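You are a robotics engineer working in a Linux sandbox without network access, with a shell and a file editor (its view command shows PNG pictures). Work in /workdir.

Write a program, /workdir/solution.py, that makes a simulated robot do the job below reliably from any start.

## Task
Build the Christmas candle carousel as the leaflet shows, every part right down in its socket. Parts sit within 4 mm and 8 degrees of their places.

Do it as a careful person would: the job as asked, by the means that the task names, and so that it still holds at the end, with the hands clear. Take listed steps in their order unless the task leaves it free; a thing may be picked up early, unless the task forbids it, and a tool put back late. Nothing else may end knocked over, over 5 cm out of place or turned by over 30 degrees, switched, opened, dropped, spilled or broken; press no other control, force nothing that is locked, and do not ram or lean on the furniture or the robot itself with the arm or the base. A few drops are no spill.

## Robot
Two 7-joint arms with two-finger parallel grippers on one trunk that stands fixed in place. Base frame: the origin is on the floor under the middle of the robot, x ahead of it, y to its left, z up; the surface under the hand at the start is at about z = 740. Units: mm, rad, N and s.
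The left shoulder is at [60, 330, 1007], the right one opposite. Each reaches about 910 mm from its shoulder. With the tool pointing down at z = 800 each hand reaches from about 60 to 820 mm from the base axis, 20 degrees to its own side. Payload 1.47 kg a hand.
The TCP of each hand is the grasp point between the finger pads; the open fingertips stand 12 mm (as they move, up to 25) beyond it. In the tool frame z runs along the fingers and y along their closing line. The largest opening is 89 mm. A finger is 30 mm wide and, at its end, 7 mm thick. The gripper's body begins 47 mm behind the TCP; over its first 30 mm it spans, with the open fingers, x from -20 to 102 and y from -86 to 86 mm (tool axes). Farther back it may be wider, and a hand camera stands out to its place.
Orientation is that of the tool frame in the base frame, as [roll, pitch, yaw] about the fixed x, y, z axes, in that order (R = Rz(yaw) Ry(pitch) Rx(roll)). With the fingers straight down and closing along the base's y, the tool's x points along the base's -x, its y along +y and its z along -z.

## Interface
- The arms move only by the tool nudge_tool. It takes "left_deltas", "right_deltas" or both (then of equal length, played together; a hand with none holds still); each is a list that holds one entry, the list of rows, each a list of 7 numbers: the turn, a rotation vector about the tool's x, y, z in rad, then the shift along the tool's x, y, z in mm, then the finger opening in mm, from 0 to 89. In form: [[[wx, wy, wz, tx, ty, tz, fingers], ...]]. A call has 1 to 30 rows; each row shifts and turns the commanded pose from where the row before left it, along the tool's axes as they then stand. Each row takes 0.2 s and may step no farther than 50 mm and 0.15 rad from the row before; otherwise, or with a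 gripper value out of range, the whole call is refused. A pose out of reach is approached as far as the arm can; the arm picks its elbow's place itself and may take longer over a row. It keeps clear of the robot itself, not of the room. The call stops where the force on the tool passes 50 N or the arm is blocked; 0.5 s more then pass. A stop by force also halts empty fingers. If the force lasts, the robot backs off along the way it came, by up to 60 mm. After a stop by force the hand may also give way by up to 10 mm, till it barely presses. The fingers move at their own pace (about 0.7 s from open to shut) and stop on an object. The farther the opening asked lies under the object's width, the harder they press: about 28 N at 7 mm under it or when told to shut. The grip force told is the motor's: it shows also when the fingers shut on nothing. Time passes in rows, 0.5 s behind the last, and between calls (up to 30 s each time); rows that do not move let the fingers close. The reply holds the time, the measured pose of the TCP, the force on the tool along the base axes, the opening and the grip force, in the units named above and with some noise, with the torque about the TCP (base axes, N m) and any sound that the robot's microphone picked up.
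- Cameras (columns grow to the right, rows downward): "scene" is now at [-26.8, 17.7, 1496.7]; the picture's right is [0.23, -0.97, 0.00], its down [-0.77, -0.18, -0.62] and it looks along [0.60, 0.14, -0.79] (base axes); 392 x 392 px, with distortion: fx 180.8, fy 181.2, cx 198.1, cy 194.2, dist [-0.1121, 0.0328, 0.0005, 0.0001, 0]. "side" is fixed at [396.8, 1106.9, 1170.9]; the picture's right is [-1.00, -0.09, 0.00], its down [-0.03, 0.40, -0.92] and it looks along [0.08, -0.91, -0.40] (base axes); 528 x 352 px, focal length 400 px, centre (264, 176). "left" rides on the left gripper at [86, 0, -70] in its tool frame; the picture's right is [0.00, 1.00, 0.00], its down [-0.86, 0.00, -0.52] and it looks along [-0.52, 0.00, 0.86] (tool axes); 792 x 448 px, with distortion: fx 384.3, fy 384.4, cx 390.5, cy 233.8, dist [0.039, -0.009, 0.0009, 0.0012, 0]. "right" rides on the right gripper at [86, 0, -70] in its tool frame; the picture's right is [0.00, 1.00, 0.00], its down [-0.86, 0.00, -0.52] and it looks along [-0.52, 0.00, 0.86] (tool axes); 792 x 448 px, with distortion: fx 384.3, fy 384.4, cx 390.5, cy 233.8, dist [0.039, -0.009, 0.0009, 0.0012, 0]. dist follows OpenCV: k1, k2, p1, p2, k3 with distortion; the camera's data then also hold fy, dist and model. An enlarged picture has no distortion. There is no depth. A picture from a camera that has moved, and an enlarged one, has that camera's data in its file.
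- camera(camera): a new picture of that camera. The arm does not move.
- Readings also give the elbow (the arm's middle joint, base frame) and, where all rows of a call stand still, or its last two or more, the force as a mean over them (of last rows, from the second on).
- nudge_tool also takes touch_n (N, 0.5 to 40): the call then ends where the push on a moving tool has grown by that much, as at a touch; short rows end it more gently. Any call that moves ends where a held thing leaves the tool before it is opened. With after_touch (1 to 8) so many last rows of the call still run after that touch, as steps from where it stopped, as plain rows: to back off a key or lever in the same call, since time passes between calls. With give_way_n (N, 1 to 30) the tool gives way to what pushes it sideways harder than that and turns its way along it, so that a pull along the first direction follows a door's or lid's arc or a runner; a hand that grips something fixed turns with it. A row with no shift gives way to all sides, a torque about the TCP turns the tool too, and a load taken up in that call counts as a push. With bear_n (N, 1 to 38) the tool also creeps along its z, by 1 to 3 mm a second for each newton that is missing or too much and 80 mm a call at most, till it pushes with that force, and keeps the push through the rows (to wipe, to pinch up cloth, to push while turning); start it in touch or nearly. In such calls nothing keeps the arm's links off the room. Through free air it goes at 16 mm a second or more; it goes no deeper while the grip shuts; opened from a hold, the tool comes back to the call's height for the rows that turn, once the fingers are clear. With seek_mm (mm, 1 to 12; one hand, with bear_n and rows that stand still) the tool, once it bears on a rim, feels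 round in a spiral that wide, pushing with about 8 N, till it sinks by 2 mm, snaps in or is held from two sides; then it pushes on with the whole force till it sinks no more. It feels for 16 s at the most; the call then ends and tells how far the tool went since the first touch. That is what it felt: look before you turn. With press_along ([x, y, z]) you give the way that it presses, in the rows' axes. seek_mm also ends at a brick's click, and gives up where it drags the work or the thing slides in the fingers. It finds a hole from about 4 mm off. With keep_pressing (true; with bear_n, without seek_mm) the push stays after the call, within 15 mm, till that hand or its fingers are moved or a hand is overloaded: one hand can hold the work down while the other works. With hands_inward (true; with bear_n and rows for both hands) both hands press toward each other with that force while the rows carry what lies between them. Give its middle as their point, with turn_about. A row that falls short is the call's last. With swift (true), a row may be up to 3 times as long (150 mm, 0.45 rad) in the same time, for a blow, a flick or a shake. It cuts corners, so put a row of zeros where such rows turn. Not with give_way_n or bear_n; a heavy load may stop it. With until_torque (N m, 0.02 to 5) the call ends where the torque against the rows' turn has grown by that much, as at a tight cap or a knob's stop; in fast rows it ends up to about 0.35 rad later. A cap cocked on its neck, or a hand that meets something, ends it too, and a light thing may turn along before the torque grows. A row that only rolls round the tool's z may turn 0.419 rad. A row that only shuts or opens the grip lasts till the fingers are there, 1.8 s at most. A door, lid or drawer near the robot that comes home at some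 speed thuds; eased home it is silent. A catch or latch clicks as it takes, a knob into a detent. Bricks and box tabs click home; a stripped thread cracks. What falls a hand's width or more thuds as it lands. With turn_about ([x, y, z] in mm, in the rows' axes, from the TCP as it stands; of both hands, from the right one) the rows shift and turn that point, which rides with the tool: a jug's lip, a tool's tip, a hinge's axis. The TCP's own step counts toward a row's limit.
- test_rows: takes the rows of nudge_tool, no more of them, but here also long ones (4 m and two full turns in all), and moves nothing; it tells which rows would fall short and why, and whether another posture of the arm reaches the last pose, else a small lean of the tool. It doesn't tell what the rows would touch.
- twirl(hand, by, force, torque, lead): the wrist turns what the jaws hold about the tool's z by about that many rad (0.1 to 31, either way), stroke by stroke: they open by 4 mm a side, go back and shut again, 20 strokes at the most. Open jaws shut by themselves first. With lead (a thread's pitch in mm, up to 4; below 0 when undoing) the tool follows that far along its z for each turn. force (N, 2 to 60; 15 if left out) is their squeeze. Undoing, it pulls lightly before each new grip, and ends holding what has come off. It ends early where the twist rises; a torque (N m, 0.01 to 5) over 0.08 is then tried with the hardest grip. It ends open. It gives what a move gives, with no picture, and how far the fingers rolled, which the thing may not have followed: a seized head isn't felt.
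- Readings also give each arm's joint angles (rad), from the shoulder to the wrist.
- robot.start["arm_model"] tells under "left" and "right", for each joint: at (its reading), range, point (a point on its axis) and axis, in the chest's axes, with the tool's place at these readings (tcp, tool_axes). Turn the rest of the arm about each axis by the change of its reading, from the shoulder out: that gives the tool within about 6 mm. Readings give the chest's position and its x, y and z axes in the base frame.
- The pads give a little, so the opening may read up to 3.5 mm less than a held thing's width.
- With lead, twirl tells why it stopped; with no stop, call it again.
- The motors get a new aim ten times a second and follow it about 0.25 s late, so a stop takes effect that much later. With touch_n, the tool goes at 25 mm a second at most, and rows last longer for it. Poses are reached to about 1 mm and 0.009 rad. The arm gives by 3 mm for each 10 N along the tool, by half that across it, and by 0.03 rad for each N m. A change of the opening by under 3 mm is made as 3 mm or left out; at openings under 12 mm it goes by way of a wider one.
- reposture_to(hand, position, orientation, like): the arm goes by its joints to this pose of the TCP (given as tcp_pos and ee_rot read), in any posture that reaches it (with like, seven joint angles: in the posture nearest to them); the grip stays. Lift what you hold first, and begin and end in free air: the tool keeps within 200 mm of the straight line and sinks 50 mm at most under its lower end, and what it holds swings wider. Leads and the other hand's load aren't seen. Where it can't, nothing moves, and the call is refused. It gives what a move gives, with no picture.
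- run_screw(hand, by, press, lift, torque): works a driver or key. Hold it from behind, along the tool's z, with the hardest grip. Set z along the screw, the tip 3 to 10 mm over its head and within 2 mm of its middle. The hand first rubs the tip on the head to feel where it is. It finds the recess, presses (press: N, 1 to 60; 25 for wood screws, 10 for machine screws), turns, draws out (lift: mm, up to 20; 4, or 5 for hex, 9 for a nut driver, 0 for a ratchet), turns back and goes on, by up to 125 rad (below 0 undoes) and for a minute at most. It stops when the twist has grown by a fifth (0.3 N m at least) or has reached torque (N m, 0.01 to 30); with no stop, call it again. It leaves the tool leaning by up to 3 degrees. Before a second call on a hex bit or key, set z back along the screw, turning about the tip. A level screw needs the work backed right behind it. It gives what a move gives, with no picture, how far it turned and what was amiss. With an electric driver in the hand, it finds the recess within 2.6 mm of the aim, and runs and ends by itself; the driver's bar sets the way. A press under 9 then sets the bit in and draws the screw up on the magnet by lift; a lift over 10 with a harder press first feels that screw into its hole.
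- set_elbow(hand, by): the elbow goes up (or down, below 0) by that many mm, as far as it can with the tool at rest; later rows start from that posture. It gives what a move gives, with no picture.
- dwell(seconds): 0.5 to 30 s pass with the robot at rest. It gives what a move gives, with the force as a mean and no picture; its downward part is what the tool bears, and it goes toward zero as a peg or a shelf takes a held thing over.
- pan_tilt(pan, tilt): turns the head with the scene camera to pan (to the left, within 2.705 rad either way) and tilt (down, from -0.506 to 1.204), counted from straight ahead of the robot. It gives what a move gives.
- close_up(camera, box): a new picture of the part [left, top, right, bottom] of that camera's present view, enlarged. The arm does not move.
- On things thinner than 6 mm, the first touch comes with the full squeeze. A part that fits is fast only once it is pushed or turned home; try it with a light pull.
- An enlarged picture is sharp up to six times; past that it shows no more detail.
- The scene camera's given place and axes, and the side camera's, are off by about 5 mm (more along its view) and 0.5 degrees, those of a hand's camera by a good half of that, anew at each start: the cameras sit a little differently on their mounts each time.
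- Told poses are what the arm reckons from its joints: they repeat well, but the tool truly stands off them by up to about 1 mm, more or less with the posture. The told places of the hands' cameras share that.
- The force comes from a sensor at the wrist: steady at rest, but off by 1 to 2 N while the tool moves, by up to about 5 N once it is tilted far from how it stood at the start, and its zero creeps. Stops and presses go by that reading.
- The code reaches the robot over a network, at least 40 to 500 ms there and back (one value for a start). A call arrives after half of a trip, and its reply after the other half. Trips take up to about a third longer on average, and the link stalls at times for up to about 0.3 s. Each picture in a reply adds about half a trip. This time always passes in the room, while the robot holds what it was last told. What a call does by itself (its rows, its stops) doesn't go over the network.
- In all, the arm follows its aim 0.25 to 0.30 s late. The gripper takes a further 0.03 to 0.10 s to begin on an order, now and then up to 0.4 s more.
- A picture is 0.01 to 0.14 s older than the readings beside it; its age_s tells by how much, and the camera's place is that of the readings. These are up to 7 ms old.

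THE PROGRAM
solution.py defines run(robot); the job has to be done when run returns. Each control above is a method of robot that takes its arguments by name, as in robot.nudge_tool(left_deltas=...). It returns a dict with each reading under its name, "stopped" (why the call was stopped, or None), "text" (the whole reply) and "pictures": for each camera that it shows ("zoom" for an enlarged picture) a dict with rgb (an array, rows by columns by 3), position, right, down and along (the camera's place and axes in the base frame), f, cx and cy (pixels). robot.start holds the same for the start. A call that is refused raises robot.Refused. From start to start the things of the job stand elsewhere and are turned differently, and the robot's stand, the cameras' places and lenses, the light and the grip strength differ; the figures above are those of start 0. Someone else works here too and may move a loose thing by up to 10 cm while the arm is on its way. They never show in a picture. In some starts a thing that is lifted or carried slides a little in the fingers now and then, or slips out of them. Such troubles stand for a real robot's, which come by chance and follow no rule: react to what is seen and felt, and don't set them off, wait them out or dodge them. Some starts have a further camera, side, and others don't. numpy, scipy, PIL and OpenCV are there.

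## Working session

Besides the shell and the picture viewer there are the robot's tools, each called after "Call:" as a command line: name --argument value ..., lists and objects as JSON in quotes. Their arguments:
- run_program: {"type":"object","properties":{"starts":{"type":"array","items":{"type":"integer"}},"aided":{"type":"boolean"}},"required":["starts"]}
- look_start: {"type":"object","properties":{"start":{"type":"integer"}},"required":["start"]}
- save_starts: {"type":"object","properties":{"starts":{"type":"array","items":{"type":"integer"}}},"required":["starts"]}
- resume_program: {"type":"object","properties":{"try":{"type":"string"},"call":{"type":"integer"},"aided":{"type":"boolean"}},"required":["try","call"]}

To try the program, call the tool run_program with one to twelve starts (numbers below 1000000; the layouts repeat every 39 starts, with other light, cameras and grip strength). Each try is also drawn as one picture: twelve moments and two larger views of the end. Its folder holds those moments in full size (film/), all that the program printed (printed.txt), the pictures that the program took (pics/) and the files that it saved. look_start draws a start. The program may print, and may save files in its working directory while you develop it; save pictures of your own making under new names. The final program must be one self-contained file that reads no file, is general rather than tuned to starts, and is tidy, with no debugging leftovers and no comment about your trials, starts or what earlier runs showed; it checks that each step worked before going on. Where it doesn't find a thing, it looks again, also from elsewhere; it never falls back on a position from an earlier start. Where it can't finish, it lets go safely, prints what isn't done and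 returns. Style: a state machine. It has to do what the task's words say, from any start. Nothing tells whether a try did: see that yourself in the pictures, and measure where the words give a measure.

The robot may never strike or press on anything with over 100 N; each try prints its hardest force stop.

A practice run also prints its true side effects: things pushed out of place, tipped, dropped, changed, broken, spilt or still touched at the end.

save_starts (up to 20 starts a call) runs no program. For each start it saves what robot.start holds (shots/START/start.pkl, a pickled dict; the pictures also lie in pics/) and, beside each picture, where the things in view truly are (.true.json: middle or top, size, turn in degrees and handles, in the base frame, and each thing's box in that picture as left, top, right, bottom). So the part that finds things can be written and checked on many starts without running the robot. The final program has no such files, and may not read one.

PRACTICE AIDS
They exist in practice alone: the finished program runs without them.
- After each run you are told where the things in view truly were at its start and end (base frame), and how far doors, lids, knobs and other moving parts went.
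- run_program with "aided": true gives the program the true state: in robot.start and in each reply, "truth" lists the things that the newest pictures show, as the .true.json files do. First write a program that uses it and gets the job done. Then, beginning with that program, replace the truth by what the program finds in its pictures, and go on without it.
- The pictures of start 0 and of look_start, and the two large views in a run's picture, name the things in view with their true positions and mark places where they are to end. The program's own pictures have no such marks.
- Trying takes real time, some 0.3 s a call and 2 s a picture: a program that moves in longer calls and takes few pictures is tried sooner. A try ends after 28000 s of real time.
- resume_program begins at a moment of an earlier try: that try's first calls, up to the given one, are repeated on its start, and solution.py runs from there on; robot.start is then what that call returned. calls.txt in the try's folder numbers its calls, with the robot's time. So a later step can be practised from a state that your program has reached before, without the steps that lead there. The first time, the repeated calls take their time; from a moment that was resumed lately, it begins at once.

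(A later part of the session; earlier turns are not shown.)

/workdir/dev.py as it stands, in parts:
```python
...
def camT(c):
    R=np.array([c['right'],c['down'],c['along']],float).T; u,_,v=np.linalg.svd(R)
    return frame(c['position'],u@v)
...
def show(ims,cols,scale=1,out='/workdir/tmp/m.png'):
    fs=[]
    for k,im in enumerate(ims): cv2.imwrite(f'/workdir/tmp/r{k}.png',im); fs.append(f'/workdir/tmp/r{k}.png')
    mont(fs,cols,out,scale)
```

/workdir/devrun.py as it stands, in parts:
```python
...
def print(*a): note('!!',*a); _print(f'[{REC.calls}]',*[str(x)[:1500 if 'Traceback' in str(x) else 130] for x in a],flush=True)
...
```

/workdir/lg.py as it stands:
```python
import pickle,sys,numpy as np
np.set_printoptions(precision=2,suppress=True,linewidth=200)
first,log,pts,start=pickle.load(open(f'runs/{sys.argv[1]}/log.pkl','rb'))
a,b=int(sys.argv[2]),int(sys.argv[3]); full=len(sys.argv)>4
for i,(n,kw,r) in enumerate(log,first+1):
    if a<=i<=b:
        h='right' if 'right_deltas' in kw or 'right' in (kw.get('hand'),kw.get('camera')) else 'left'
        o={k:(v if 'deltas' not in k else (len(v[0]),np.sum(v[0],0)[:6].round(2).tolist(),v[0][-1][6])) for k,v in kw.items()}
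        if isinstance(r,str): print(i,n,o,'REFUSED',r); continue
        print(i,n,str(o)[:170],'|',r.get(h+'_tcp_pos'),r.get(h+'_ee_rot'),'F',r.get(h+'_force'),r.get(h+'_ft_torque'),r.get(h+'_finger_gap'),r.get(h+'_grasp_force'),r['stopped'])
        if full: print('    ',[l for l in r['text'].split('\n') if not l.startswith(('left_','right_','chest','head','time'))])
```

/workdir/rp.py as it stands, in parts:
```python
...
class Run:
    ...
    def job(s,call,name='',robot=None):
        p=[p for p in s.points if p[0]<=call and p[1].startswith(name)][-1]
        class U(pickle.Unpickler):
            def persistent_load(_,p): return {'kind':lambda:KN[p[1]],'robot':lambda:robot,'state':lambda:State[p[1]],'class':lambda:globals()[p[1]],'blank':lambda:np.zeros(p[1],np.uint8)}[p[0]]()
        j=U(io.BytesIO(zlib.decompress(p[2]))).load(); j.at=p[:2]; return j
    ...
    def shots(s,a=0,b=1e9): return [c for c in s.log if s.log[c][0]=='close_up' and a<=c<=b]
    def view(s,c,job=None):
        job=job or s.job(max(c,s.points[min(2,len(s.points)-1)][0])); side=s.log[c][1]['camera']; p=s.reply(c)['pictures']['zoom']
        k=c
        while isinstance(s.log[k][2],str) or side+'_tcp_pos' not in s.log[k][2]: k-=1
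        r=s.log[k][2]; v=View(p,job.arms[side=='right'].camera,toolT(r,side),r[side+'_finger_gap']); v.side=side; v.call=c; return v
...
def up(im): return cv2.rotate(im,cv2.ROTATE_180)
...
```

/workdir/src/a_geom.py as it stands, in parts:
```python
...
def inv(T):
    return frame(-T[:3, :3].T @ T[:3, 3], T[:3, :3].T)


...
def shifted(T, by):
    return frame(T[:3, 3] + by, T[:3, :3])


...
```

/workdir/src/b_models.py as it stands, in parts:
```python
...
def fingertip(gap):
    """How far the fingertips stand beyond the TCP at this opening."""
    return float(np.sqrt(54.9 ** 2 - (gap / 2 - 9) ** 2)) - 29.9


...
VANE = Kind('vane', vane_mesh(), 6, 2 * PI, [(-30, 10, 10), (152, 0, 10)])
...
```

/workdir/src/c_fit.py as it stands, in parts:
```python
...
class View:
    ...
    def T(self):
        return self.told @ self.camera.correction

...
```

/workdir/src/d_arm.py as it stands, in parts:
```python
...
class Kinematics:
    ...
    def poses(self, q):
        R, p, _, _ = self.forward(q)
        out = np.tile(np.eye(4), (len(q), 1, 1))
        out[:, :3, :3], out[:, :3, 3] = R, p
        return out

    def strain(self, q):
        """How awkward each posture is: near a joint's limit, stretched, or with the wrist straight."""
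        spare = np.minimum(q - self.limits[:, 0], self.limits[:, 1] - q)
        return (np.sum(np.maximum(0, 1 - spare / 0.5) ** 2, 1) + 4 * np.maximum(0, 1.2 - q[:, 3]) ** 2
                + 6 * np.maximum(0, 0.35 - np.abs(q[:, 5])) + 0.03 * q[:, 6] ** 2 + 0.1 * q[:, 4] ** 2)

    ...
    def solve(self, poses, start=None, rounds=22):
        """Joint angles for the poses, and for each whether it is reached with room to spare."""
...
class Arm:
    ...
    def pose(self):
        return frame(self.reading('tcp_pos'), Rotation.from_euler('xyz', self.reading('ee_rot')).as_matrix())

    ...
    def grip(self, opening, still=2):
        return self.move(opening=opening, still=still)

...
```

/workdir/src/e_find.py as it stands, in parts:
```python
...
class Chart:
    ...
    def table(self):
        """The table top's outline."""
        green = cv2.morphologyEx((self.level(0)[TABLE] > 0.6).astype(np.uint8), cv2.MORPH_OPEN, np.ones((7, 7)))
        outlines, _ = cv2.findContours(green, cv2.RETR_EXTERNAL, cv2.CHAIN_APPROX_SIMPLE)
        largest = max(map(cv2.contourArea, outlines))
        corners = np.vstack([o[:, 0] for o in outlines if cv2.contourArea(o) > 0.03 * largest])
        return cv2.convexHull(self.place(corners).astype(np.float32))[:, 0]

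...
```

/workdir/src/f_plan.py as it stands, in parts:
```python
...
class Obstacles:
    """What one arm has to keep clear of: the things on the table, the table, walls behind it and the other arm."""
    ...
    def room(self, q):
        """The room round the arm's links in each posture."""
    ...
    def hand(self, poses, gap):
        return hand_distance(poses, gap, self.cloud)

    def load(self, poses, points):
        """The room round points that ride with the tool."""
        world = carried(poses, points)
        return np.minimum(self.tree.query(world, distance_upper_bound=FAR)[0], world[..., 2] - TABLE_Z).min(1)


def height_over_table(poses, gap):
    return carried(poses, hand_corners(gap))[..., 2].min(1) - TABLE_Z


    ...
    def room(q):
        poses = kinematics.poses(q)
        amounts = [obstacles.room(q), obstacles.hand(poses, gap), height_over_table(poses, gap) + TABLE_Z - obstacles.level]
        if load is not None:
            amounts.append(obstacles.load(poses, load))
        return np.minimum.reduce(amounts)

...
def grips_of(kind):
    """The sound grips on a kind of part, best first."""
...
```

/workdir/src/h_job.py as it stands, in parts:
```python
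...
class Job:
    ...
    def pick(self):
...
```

```bash
cd /workdir && cat > t25.py <<'E'
from rp import *
R=Run('023_start9')
for c in range(84,100):
    n,kw,r=R.log[c]
    if 'right_joint angles' in r: print(c,np.array(r['right_joint angles']),r['right_elbow'],np.array(r['left_joint angles']),r['left_elbow'],r['left_tcp_pos'])
print(R.log[98][2]['text'])
print(R.job(96).arms[1].kinematics.limits)
for g in grips_of(VANE): print(np.degrees(np.arctan2(g.pose[2,0],-g.pose[2,2])).round(),g.pose[:3,0].round(2),g.pose[:3,3].round(1),round(g.width,1),round(g.cost,2), 'tip',(g.pose[:3,3]+g.pose[:3,2]*fingertip(8)).round(1))
print(VANE.rests)
E
python t25.py; python rp.py 023_start31 2 0.8 717 720 758 756
```

```text
85 [ 0.14  0.78  0.97  1.75 -1.04  0.82 -2.06] [277.9, -255.8, 1196.3] [-0.1  -0.63 -0.14  2.12 -0.09  1.65 -0.22] [-70.1, 325.0, 1275.1] [329.6, 419.7, 1130.2]
86 [ 0.14  0.78  0.97  1.75 -1.04  0.82 -2.06] [277.9, -255.8, 1196.3] [-0.1  -0.63 -0.14  2.12 -0.09  1.65 -0.22] [-70.1, 325.0, 1275.1] [329.5, 419.7, 1130.3]
87 [ 0.14  0.77  0.97  1.75 -1.04  0.82 -2.06] [277.9, -255.8, 1196.3] [-0.1  -0.63 -0.14  2.12 -0.09  1.65 -0.22] [-70.1, 325.0, 1275.1] [329.5, 419.7, 1130.2]
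88 [ 0.14  0.78  0.97  1.75 -1.04  0.82 -2.06] [277.9, -255.8, 1196.3] [-0.1  -0.63 -0.14  2.12 -0.09  1.65 -0.22] [-70.1, 325.0, 1275.1] [329.5, 419.7, 1130.2]
89 [ 0.14  0.77  0.97  1.75 -1.04  0.82 -2.06] [277.9, -255.8, 1196.3] [-0.1  -0.63 -0.14  2.12 -0.09  1.65 -0.22] [-70.1, 325.0, 1275.1] [329.5, 419.7, 1130.2]
91 [ 0.14  0.78  0.97  1.75 -1.04  0.82 -2.06] [277.9, -255.8, 1196.3] [-0.1  -0.63 -0.14  2.12 -0.09  1.65 -0.22] [-70.1, 325.0, 1275.1] [329.6, 419.7, 1130.2]
93 [ 0.15  0.79  0.95  1.75 -1.06  0.8  -2.04] [279.9, -254.0, 1191.9] [-0.1  -0.63 -0.14  2.12 -0.09  1.65 -0.22] [-70.1, 325.0, 1275.1] [329.5, 419.7, 1130.3]
94 [ 0.15  0.79  0.95  1.75 -1.05  0.81 -2.05] [281.0, -253.0, 1189.9] [-0.1  -0.63 -0.14  2.12 -0.09  1.65 -0.22] [-70.1, 325.0, 1275.1] [329.5, 419.7, 1130.3]
95 [ 0.11  0.76  1.02  1.74 -1.    0.87 -2.09] [275.1, -260.9, 1201.1] [-0.1  -0.63 -0.14  2.12 -0.09  1.65 -0.22] [-70.1, 325.0, 1275.1] [329.5, 419.7, 1130.3]
97 [-1.68  0.65  2.33  2.13 -0.59  1.4  -1.07] [81.2, -482.0, 1262.2] [-0.1  -0.63 -0.14  2.12 -0.09  1.65 -0.22] [-70.1, 325.0, 1275.1] [329.5, 419.7, 1130.2]
98 [-2.04  0.69  2.46  2.12 -0.5   1.52 -0.62] [19.1, -481.9, 1260.0] [-0.1  -0.63 -0.14  2.12 -0.09  1.65 -0.22] [-70.1, 325.0, 1275.1] [329.5, 419.8, 1130.2]
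99 [-0.31 -0.62 -0.01  2.12 -0.01  1.64 -0.31] [-61.1, -292.0, 1276.0] [-0.1  -0.63 -0.14  2.12 -0.09  1.65 -0.22] [-70.1, 325.0, 1275.1] [329.5, 419.7, 1130.2]
time_s: 254.3
left_tcp_pos: [329.5, 419.8, 1130.2]
left_ee_rot: [-3.138, 0.006, -0.004]
left_force: [-0.1, 0.1, 0.2]
left_ft_torque: [0.0, -0.01, 0.0]
left_finger_gap: 13.6
left_grasp_force: 0.1
left_joint angles: [-0.098, -0.628, -0.138, 2.119, -0.086, 1.649, -0.218]
left_elbow: [-70.1, 325.0, 1275.1]
right_tcp_pos: [418.4, -307.6, 1096.0]
right_ee_rot: [3.035, 0.0, 1.152]
right_force: [-0.1, 0.2, -0.1]
right_ft_torque: [-0.03, 0.0, 0.0]
right_finger_gap: 13.6
right_grasp_force: 0.1
right_joint angles: [-2.044, 0.686, 2.463, 2.119, -0.496, 1.525, -0.62]
right_elbow: [19.1, -481.9, 1260.0]
right joints allow a turn about the tool's z of: [4.014, -3.142]
the right forearm leant on something, up to 44 N
chest position: [0.0, -0.1, 1007.2]
chest axes: [[1.0, 0.0, 0.0], [0.0, 1.0, -0.0001], [0.0, 0.0001, 1.0]]
head pan, tilt: [0.213, 0.984]
stops so far: 1
stopped in row 10 (right hand): the arm was blocked; the commanded pose is now the measured oneTraceback (most recent call last):
  File "/workdir/t25.py", line 7, in <module>
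    print(R.job(96).arms[1].kinematics.limits)
          ~~~~~^^^^
  File "/workdir/rp.py", line 16, in job
    j=U(io.BytesIO(zlib.decompress(p[2]))).load(); j.at=p[:2]; return j
AttributeError: Can't get attribute 'Refused' on <module '__main__' from '/workdir/t25.py'>
Traceback (most recent call last):
  File "/workdir/rp.py", line 44, in <module>
    im=up(R.view(c).rgb[...,::-1]); cv2.putText(im,str(c),(5,18),0,0.55,(0,255,255),2); ims.append(im)
          ~~~~~~^^^
  File "/workdir/rp.py", line 21, in view
    job=job or s.job(max(c,s.points[min(2,len(s.points)-1)][0])); side=s.log[c][1]['camera']; p=s.reply(c)['pictures']['zoom']
               ~~~~~^^^^^^^^^^^^^^^^^^^^^^^^^^^^^^^^^^^^^^^^^^^^
  File "/workdir/rp.py", line 16, in job
    j=U(io.BytesIO(zlib.decompress(p[2]))).load(); j.at=p[:2]; return j
AttributeError: Can't get attribute 'Refused' on <module '__main__' from '/workdir/rp.py'>
```

```bash
cd /workdir && sed -i 's/^KN=/class Refused(Exception): pass\nimport __main__; __main__.Refused=Refused\nKN=/' rp.py && python t25.py | tail -40; python lg.py 023_start9 98 99 f | cut -c1-300; python - <<'E'
import pickle
first,log,pts,start=pickle.load(open('/workdir/runs/023_start9/log.pkl','rb'))
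print(log[97][2]['time_s'],log[98][2]['time_s'],log[98][2]['text'][-300:])
E
python rp.py 023_start31 2 0.8 717 720 707 701
```

```text
60.0 [0.5  0.   0.87] [-2.1  0.  13.6] 7.9 4.25 tip [19.3  0.   1.2]
60.0 [0.5  0.   0.87] [-4.7  0.  15.1] 7.9 4.27 tip [16.7  0.   2.7]
60.0 [0.5  0.   0.87] [-6.5  0.  16.1] 7.9 4.3 tip [15.   0.   3.7]
60.0 [0.5  0.   0.87] [-9.1  0.  17.6] 7.9 4.35 tip [12.4  0.   5.2]
60.0 [0.5  0.   0.87] [-11.7   0.   19.1] 7.9 4.42 tip [9.8 0.  6.7]
-75.0 [-0.26  0.   -0.97] [-13.5   0.   11.2] 7.9 4.46 tip [10.4 -0.   4.8]
60.0 [0.5  0.   0.87] [-3.7  0.  11.6] 7.9 4.55 tip [17.8  0.  -0.8]
-75.0 [-0.26  0.   -0.97] [-16.4   0.   12. ] 7.9 4.58 tip [ 7.5 -0.   5.6]
60.0 [0.5  0.   0.87] [-7.1  0.  13.6] 7.9 4.58 tip [14.3  0.   1.2]
60.0 [0.5  0.   0.87] [-9.7  0.  15.1] 7.9 4.62 tip [11.7  0.   2.7]
60.0 [0.5  0.   0.87] [-11.5   0.   16.1] 7.9 4.64 tip [10.   0.   3.7]
60.0 [0.5  0.   0.87] [-14.1   0.   17.6] 7.9 4.76 tip [7.4 0.  5.2]
-75.0 [-0.26  0.   -0.97] [-19.3   0.   12.8] 7.9 4.77 tip [4.6 0.  6.4]
60.0 [0.5  0.   0.87] [-16.7   0.   19.1] 7.9 4.94 tip [4.8 0.  6.7]
75.0 [0.26 0.   0.97] [0.2 0.  8.9] 7.9 5.52 tip [24.1  0.   2.5]
75.0 [0.26 0.   0.97] [-3.7  0.   9.9] 7.9 5.54 tip [20.3  0.   3.5]
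75.0 [0.26 0.   0.97] [-6.6  0.  10.7] 7.9 5.57 tip [17.4  0.   4.3]
75.0 [0.26 0.   0.97] [-8.5  0.  11.2] 7.9 5.59 tip [15.4  0.   4.8]
75.0 [0.26 0.   0.97] [-9.9  0.  11.6] 7.9 5.6 tip [14.   0.   5.2]
75.0 [0.26 0.   0.97] [-11.4   0.   12. ] 7.9 5.62 tip [12.5  0.   5.6]
75.0 [0.26 0.   0.97] [-14.3   0.   12.8] 7.9 5.69 tip [9.6 0.  6.4]
75.0 [0.26 0.   0.97] [-13.5   0.   11.2] 7.9 5.96 tip [10.4  0.   4.8]
75.0 [0.26 0.   0.97] [-16.4   0.   12. ] 7.9 6.08 tip [7.5 0.  5.6]
75.0 [0.26 0.   0.97] [-19.3   0.   12.8] 7.9 6.27 tip [4.6 0.  6.4]
90.0 [0. 0. 1.] [-0.2  0.   6. ] 7.9 7.09 tip [24.6  0.   6. ]
90.0 [0. 0. 1.] [-4.2  0.   6. ] 7.9 7.12 tip [20.6  0.   6. ]
90.0 [0. 0. 1.] [-7.2  0.   6. ] 7.9 7.15 tip [17.6  0.   6. ]
90.0 [0. 0. 1.] [-9.2  0.   6. ] 7.9 7.18 tip [15.6  0.   6. ]
90.0 [0. 0. 1.] [-10.7   0.    6. ] 7.9 7.19 tip [14.1  0.   6. ]
90.0 [0. 0. 1.] [-12.2   0.    6. ] 7.9 7.22 tip [12.6  0.   6. ]
90.0 [0. 0. 1.] [-15.2   0.    6. ] 7.9 7.32 tip [9.6 0.  6. ]
90.0 [0. 0. 1.] [-17.2   0.    6. ] 7.9 7.72 tip [7.6 0.  6. ]
90.0 [0. 0. 1.] [-20.2   0.    6. ] 7.9 7.95 tip [4.6 0.  6. ]
[(array([[ 0.98, -0.09,  0.15,  0.  ],
       [ 0.  ,  0.87,  0.5 ,  0.  ],
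       [-0.17, -0.49,  0.85, 13.73],
       [ 0.  ,  0.  ,  0.  ,  1.  ]]), 10), (array([[ 1.  ,  0.  ,  0.  ,  0.  ],
       [ 0.  , -0.88, -0.47,  0.  ],
       [ 0.  ,  0.47, -0.88, 12.14],
       [ 0.  ,  0.  ,  0.  ,  1.  ]]), 10)]
98 nudge_tool {'right_deltas': (22, [0.16, -0.09, 1.87, -236.29, 20.1, -59.85], 14.0)} | [418.4, -307.6, 1096.0] [3.035, 0.0, 1.152] F [-0.1, 0.2, -0.1] [-0.03, 0.0, 0.0] 13.6 0.1 stopped in row 10 (right hand): the arm was blocked; the commanded pose is now the measured one
     ["right joints allow a turn about the tool's z of: [4.014, -3.142]", 'the right forearm leant on something, up to 44 N', 'stops so far: 1', 'stopped in row 10 (right hand): the arm was blocked; the commanded pose is now the measured one']
99 reposture_to {'hand': 'right', 'position': [330.0, -420.0, 1130.0], 'orientation': [3.141592653589793, 0.0, 0.0], 'like': [-0.32123532694842716, -0.6215839849932581, 2.571272227138429 | [329.9, -419.9, 1129.7] [-3.14, 0.003, 0.0] F [0.0, -0.3, 0.0] [0.03, -0.02, 0.01] 13.6 0.0 None
     ['stops so far: 1']
254.3 258.2 er_gap: 13.6
right_grasp_force: 0.0
right_joint angles: [-0.307, -0.62, -0.009, 2.122, -0.005, 1.642, -0.314]
right_elbow: [-61.1, -292.0, 1276.0]
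chest position: [0.0, -0.1, 1007.2]
chest axes: [[1.0, -0.0001, 0.0], [0.0001, 1.0, 0.0], [0.0, 0.0, 1.0]]
head pan, tilt: [0.213, 0.984]
stops so far: 1Traceback (most recent call last):
  File "/workdir/rp.py", line 46, in <module>
    im=up(R.view(c).rgb[...,::-1]); cv2.putText(im,str(c),(5,18),0,0.55,(0,255,255),2); ims.append(im)
          ~~~~~~^^^
  File "/workdir/rp.py", line 23, in view
    job=job or s.job(max(c,s.points[min(2,len(s.points)-1)][0])); side=s.log[c][1]['camera']; p=s.reply(c)['pictures']['zoom']
                                                                       ~~~~~~~~~~~^^^^^^^^^^
KeyError: 'camera'
```

```bash
cd /workdir && python - <<'E'
from rp import *
R=Run('023_start31'); print(R.shots(690,770))
s=R.shots(698,760)
ims=[]
for c in [s[0],s[1],717,720,727+0,s[-1]]:
    if c in s:
        im=up(R.view(c).rgb[...,::-1]); cv2.putText(im,str(c),(5,18),0,0.55,(0,255,255),2); ims.append(im)
show(ims,2,0.9)
E
```

```text
[690, 692, 695, 697, 700, 709, 717, 720, 731, 734, 736, 739, 741, 744, 747, 749, 751, 753, 755]
```

View /workdir/tmp/m.png

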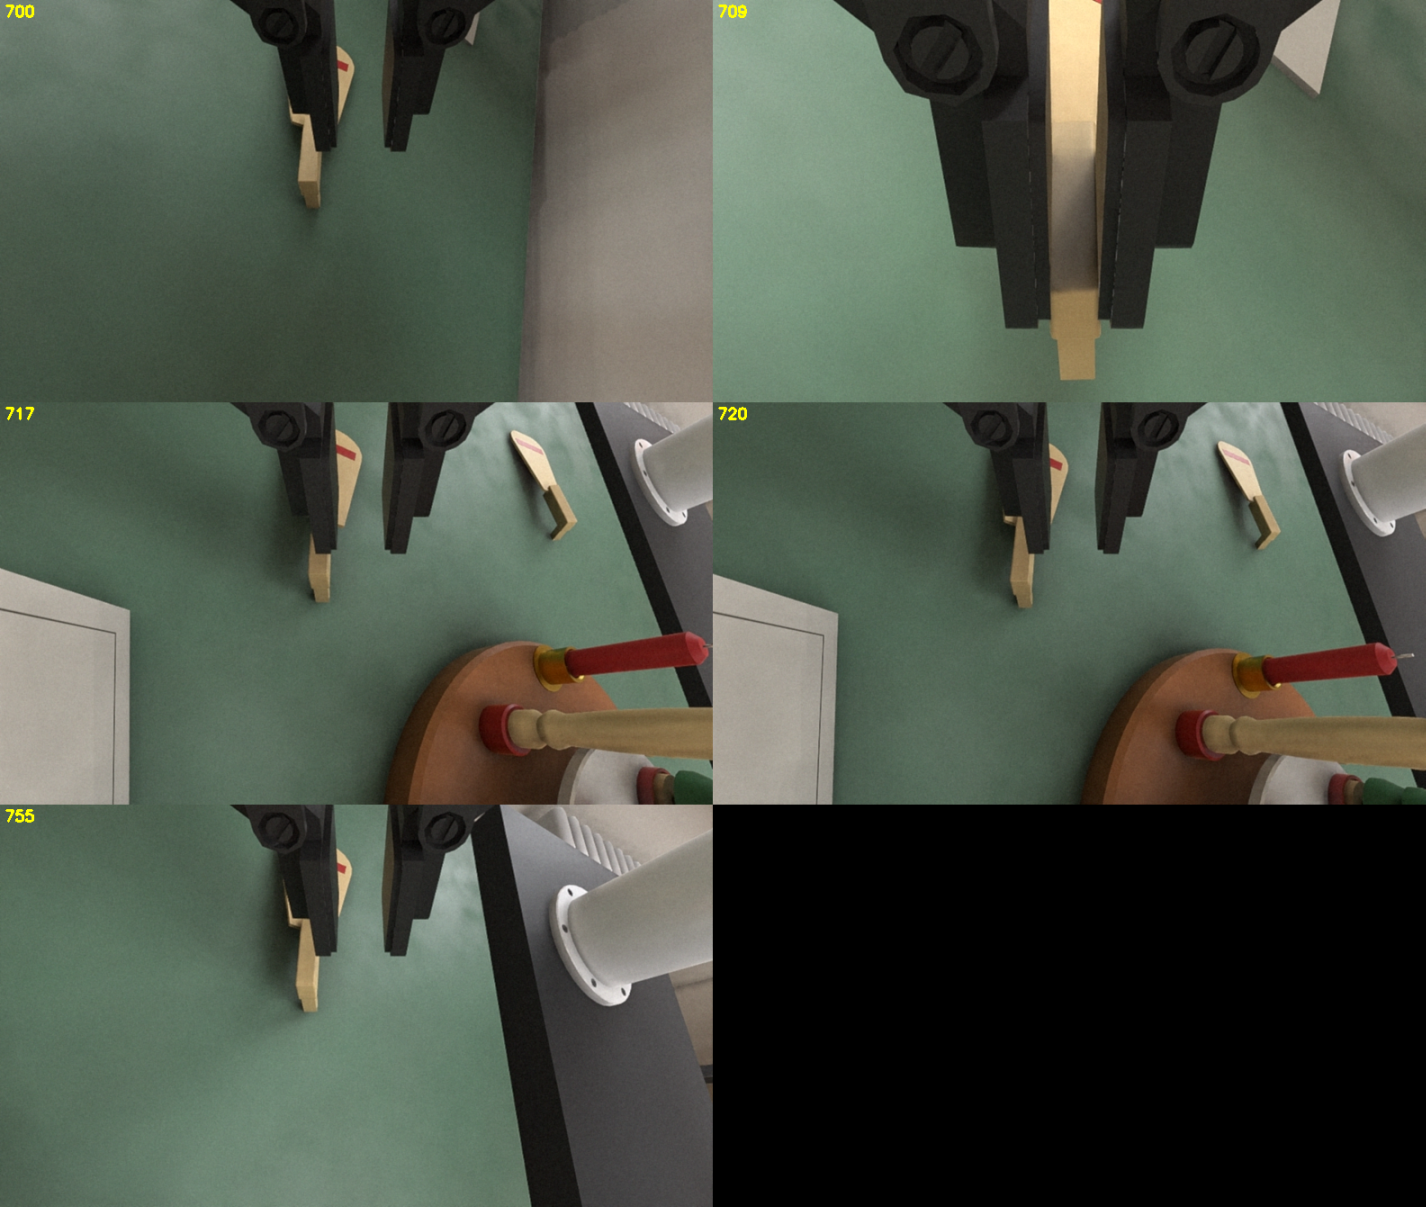

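```bash
cd /workdir && cat > t26.py <<'E'
from rp import *
import time
R=Run('023_start31')
print(R.job(96).arms[1].kinematics.limits.T)
for c in (533,549,709):
    j=R.job(c,'CARRY'); arm=j.plan.arm; ob=Obstacles(j.scene,arm,arm.held)
    goals,num=j.goals(VANE); tools=np.array(goals)@inv(arm.hold); t2=np.array(goals)@j.plan.grip.pose
    q,ok=arm.kinematics.solve(tools)
    print(c,num,ob.hand(tools,15.9),ob.hand(t2,15.9),ok,ob.room(q),arm.kinematics.strain(q),j.plan.grip.pose[:3,[0,3]].T)
def why(R,c):
    j=R.job(c,'PICK'); p=j.plan; arm=p.arm; ob=Obstacles(j.scene,arm,arm.held)
    q=np.array([arm.joints,p.pick.above]); T=arm.kinematics.poses(q)
    print(c,arm.side,q,T[:,:3,3],T[:,:3,2],ob.room(q),ob.hand(T,max(arm.gap,p.grip.opening)),height_over_table(T,20))
    for k in (0,1):
      for up in (20,45,90,140,200):
        qq,ok=arm.kinematics.solve([shifted(T[k],up*Z)],q[k:k+1]); print(k,up,ok,ob.room(qq),ob.hand(arm.kinematics.poses(qq),max(arm.gap,p.grip.opening)))
why(R,128); why(Run('023_start9'),595)
E
python t26.py
```

```text
[[-3.05 -2.02 -3.05 -0.05 -3.05 -1.66 -3.05]
 [ 3.05  2.06  3.05  3.16  3.05  3.11  3.05]]
533 (1, 3, 5) [1.41 1.44 1.77] [3.07 3.08 3.37] [ True  True  True] [293.56 303.69 294.51] [0.02 0.05 0.86] [[-1.    0.    0.  ]
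 [11.    0.   32.18]]
549 (1, 3, 5) [0. 0. 0.] [3.07 3.08 3.19] [ True  True  True] [295.58 303.18 300.82] [0.02 0.05 0.83] [[-1.    0.    0.  ]
 [11.    0.   27.68]]
709 (1, 3, 5) [2.03 1.72 1.67] [3.14 2.91 2.92] [ True  True  True] [293.29 301.84 297.69] [0.03 0.05 0.83] [[-1.    0.    0.  ]
 [11.    0.   27.68]]
128 left [[ 0.31  0.49  0.72  1.81 -0.72  1.12 -1.09]
 [ 0.41  0.27 -0.01  1.82 -0.16  1.15 -0.91]] [[436.3  -66.94 869.25]
 [547.4  159.47 919.6 ]] [[ 0.24  0.21 -0.95]
 [-0.03  0.17 -0.98]] [ 78.1  267.41] [12.63 21.05] [100.9  152.72]
0 20 [ True] [153.57] [14.02]
0 45 [ True] [148.13] [12.68]
0 90 [ True] [143.41] [11.08]
0 140 [ True] [146.04] [30.]
0 200 [ True] [148.1] [30.]
1 20 [ True] [267.41] [30.]
1 45 [ True] [267.41] [30.]
1 90 [ True] [267.41] [30.]
1 140 [ True] [267.41] [30.]
1 200 [ True] [267.41] [30.]
595 left [[-0.6  -0.64  0.18  2.12  0.1   1.65 -0.45]
 [ 0.64  0.79 -0.    1.32 -0.03  1.58  1.74]] [[ 330.58  419.5  1130.19]
 [ 481.47   29.72  818.82]] [[-0.    0.   -1.  ]
 [-0.39  0.33 -0.86]] [154.52  73.38] [30.   20.07] [365.51  47.43]
0 20 [ True] [163.48] [30.]
0 45 [ True] [176.03] [30.]
0 90 [ True] [201.88] [30.]
0 140 [ True] [234.66] [30.]
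0 200 [ True] [278.31] [30.]
1 20 [ True] [79.37] [5.82]
1 45 [ True] [227.77] [0.]
1 90 [ True] [250.85] [18.77]
1 140 [ True] [245.85] [30.]
1 200 [ True] [247.71] [30.]
```

```bash
cd /workdir && cat ed.py && cat > t27.py <<'E'
from rp import *
out=[]
for s in range(39):
    st=pickle.load(open(f'shots/{s}/start.pkl','rb')); p=st['pictures']['scene']
    rgb=p['rgb'].astype(float); r,g,b=np.log(rgb+4).transpose(2,0,1)
    m=((g-(r+b)/2>0.1)&(g>r)).astype(np.uint8); m=cv2.morphologyEx(m,cv2.MORPH_OPEN,np.ones((3,3)))
    v,u=np.nonzero(m); K=np.array([[p['f'],0,p['cx']],[0,p.get('fy',p['f']),p['cy']],[0,0,1]])
    xy=cv2.undistortPoints(np.c_[u,v].astype(np.float32)[:,None],K,np.array(p['dist'],float))[:,0]
    T=camT(p); ray=np.c_[xy,np.ones(len(xy))]@T[:3,:3].T; w=T[:3,3]+ray*(740-T[2,3])/ray[:,2:]
    w=w[(np.abs(w[:,1])<1000)&(w[:,0]<1200)&(w[:,0]>0)]
    (c,sz,a)=cv2.minAreaRect(w[:,:2].astype(np.float32))
    out.append(f'{s}: y {w[:,1].min():.0f}..{w[:,1].max():.0f} x {w[:,0].min():.0f}..{w[:,0].max():.0f} a{(a+45)%90-45:.0f}')
print('\n'.join(out))
j=Run('023_start9').job(96); print(j.scene.table.min(0),j.scene.table.max(0))
E
python t27.py | paste - - -
```

```text
def sub(f,a,b):
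    f='/workdir/src/'+f if '/' not in f and not f.startswith('dev') else f
    s=open(f).read(); assert s.count(a)==1,(f,a,s.count(a)); open(f,'w').write(s.replace(a,b))
def between(f,a,b,new):
    f='/workdir/src/'+f; s=open(f).read(); assert s.count(a)==1,(f,a,s.count(a)); i=s.index(a); j=s.index(b,i+len(a)) if b else len(s)
    open(f,'w').write(s[:i]+new+s[j:])
0: y -493..821 x 172..1034 a-1	1: y -500..822 x 173..1033 a-0	2: y -651..666 x 171..1039 a0
3: y -474..832 x 219..1133 a-2	4: y -451..862 x 187..1072 a0	5: y -498..820 x 171..1033 a-0
6: y -488..828 x 234..1145 a0	7: y -658..660 x 193..1081 a0	8: y -545..761 x 228..1178 a-1
9: y -446..856 x 158..959 a-0	10: y -643..664 x 168..1021 a0	11: y -591..722 x 163..1032 a-1
12: y -583..731 x 221..1135 a-0	13: y -496..802 x 180..1035 a1	14: y -599..723 x 165..941 a0
15: y -523..782 x 232..1146 a-0	16: y -608..725 x 190..1072 a-0	17: y -548..749 x 208..1111 a-0
18: y -624..694 x 182..1049 a-1	19: y -597..718 x 221..1135 a-0	20: y -444..867 x 247..1174 a0
21: y -552..779 x 203..1095 a0	22: y -606..707 x 166..1035 a-1	23: y -446..863 x 173..1039 a-0
24: y -601..710 x 160..981 a0	25: y -494..803 x 191..1066 a-0	26: y -543..769 x 221..1133 a-1
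27: y -577..730 x 178..1039 a0	28: y -443..861 x 200..1076 a-0	29: y -500..804 x 165..1030 a1
30: y -645..650 x 162..1013 a1	31: y -699..606 x 157..921 a0	32: y -544..777 x 222..1135 a0
33: y -637..669 x 174..1042 a0	34: y -435..883 x 183..1044 a-0	35: y -558..770 x 228..1152 a-1
36: y -557..762 x 173..1047 a0	37: y -567..744 x 197..1092 a1	38: y -458..854 x 187..1084 a-0
[ 262.5 -450. ] [977.5 847.5]		
```

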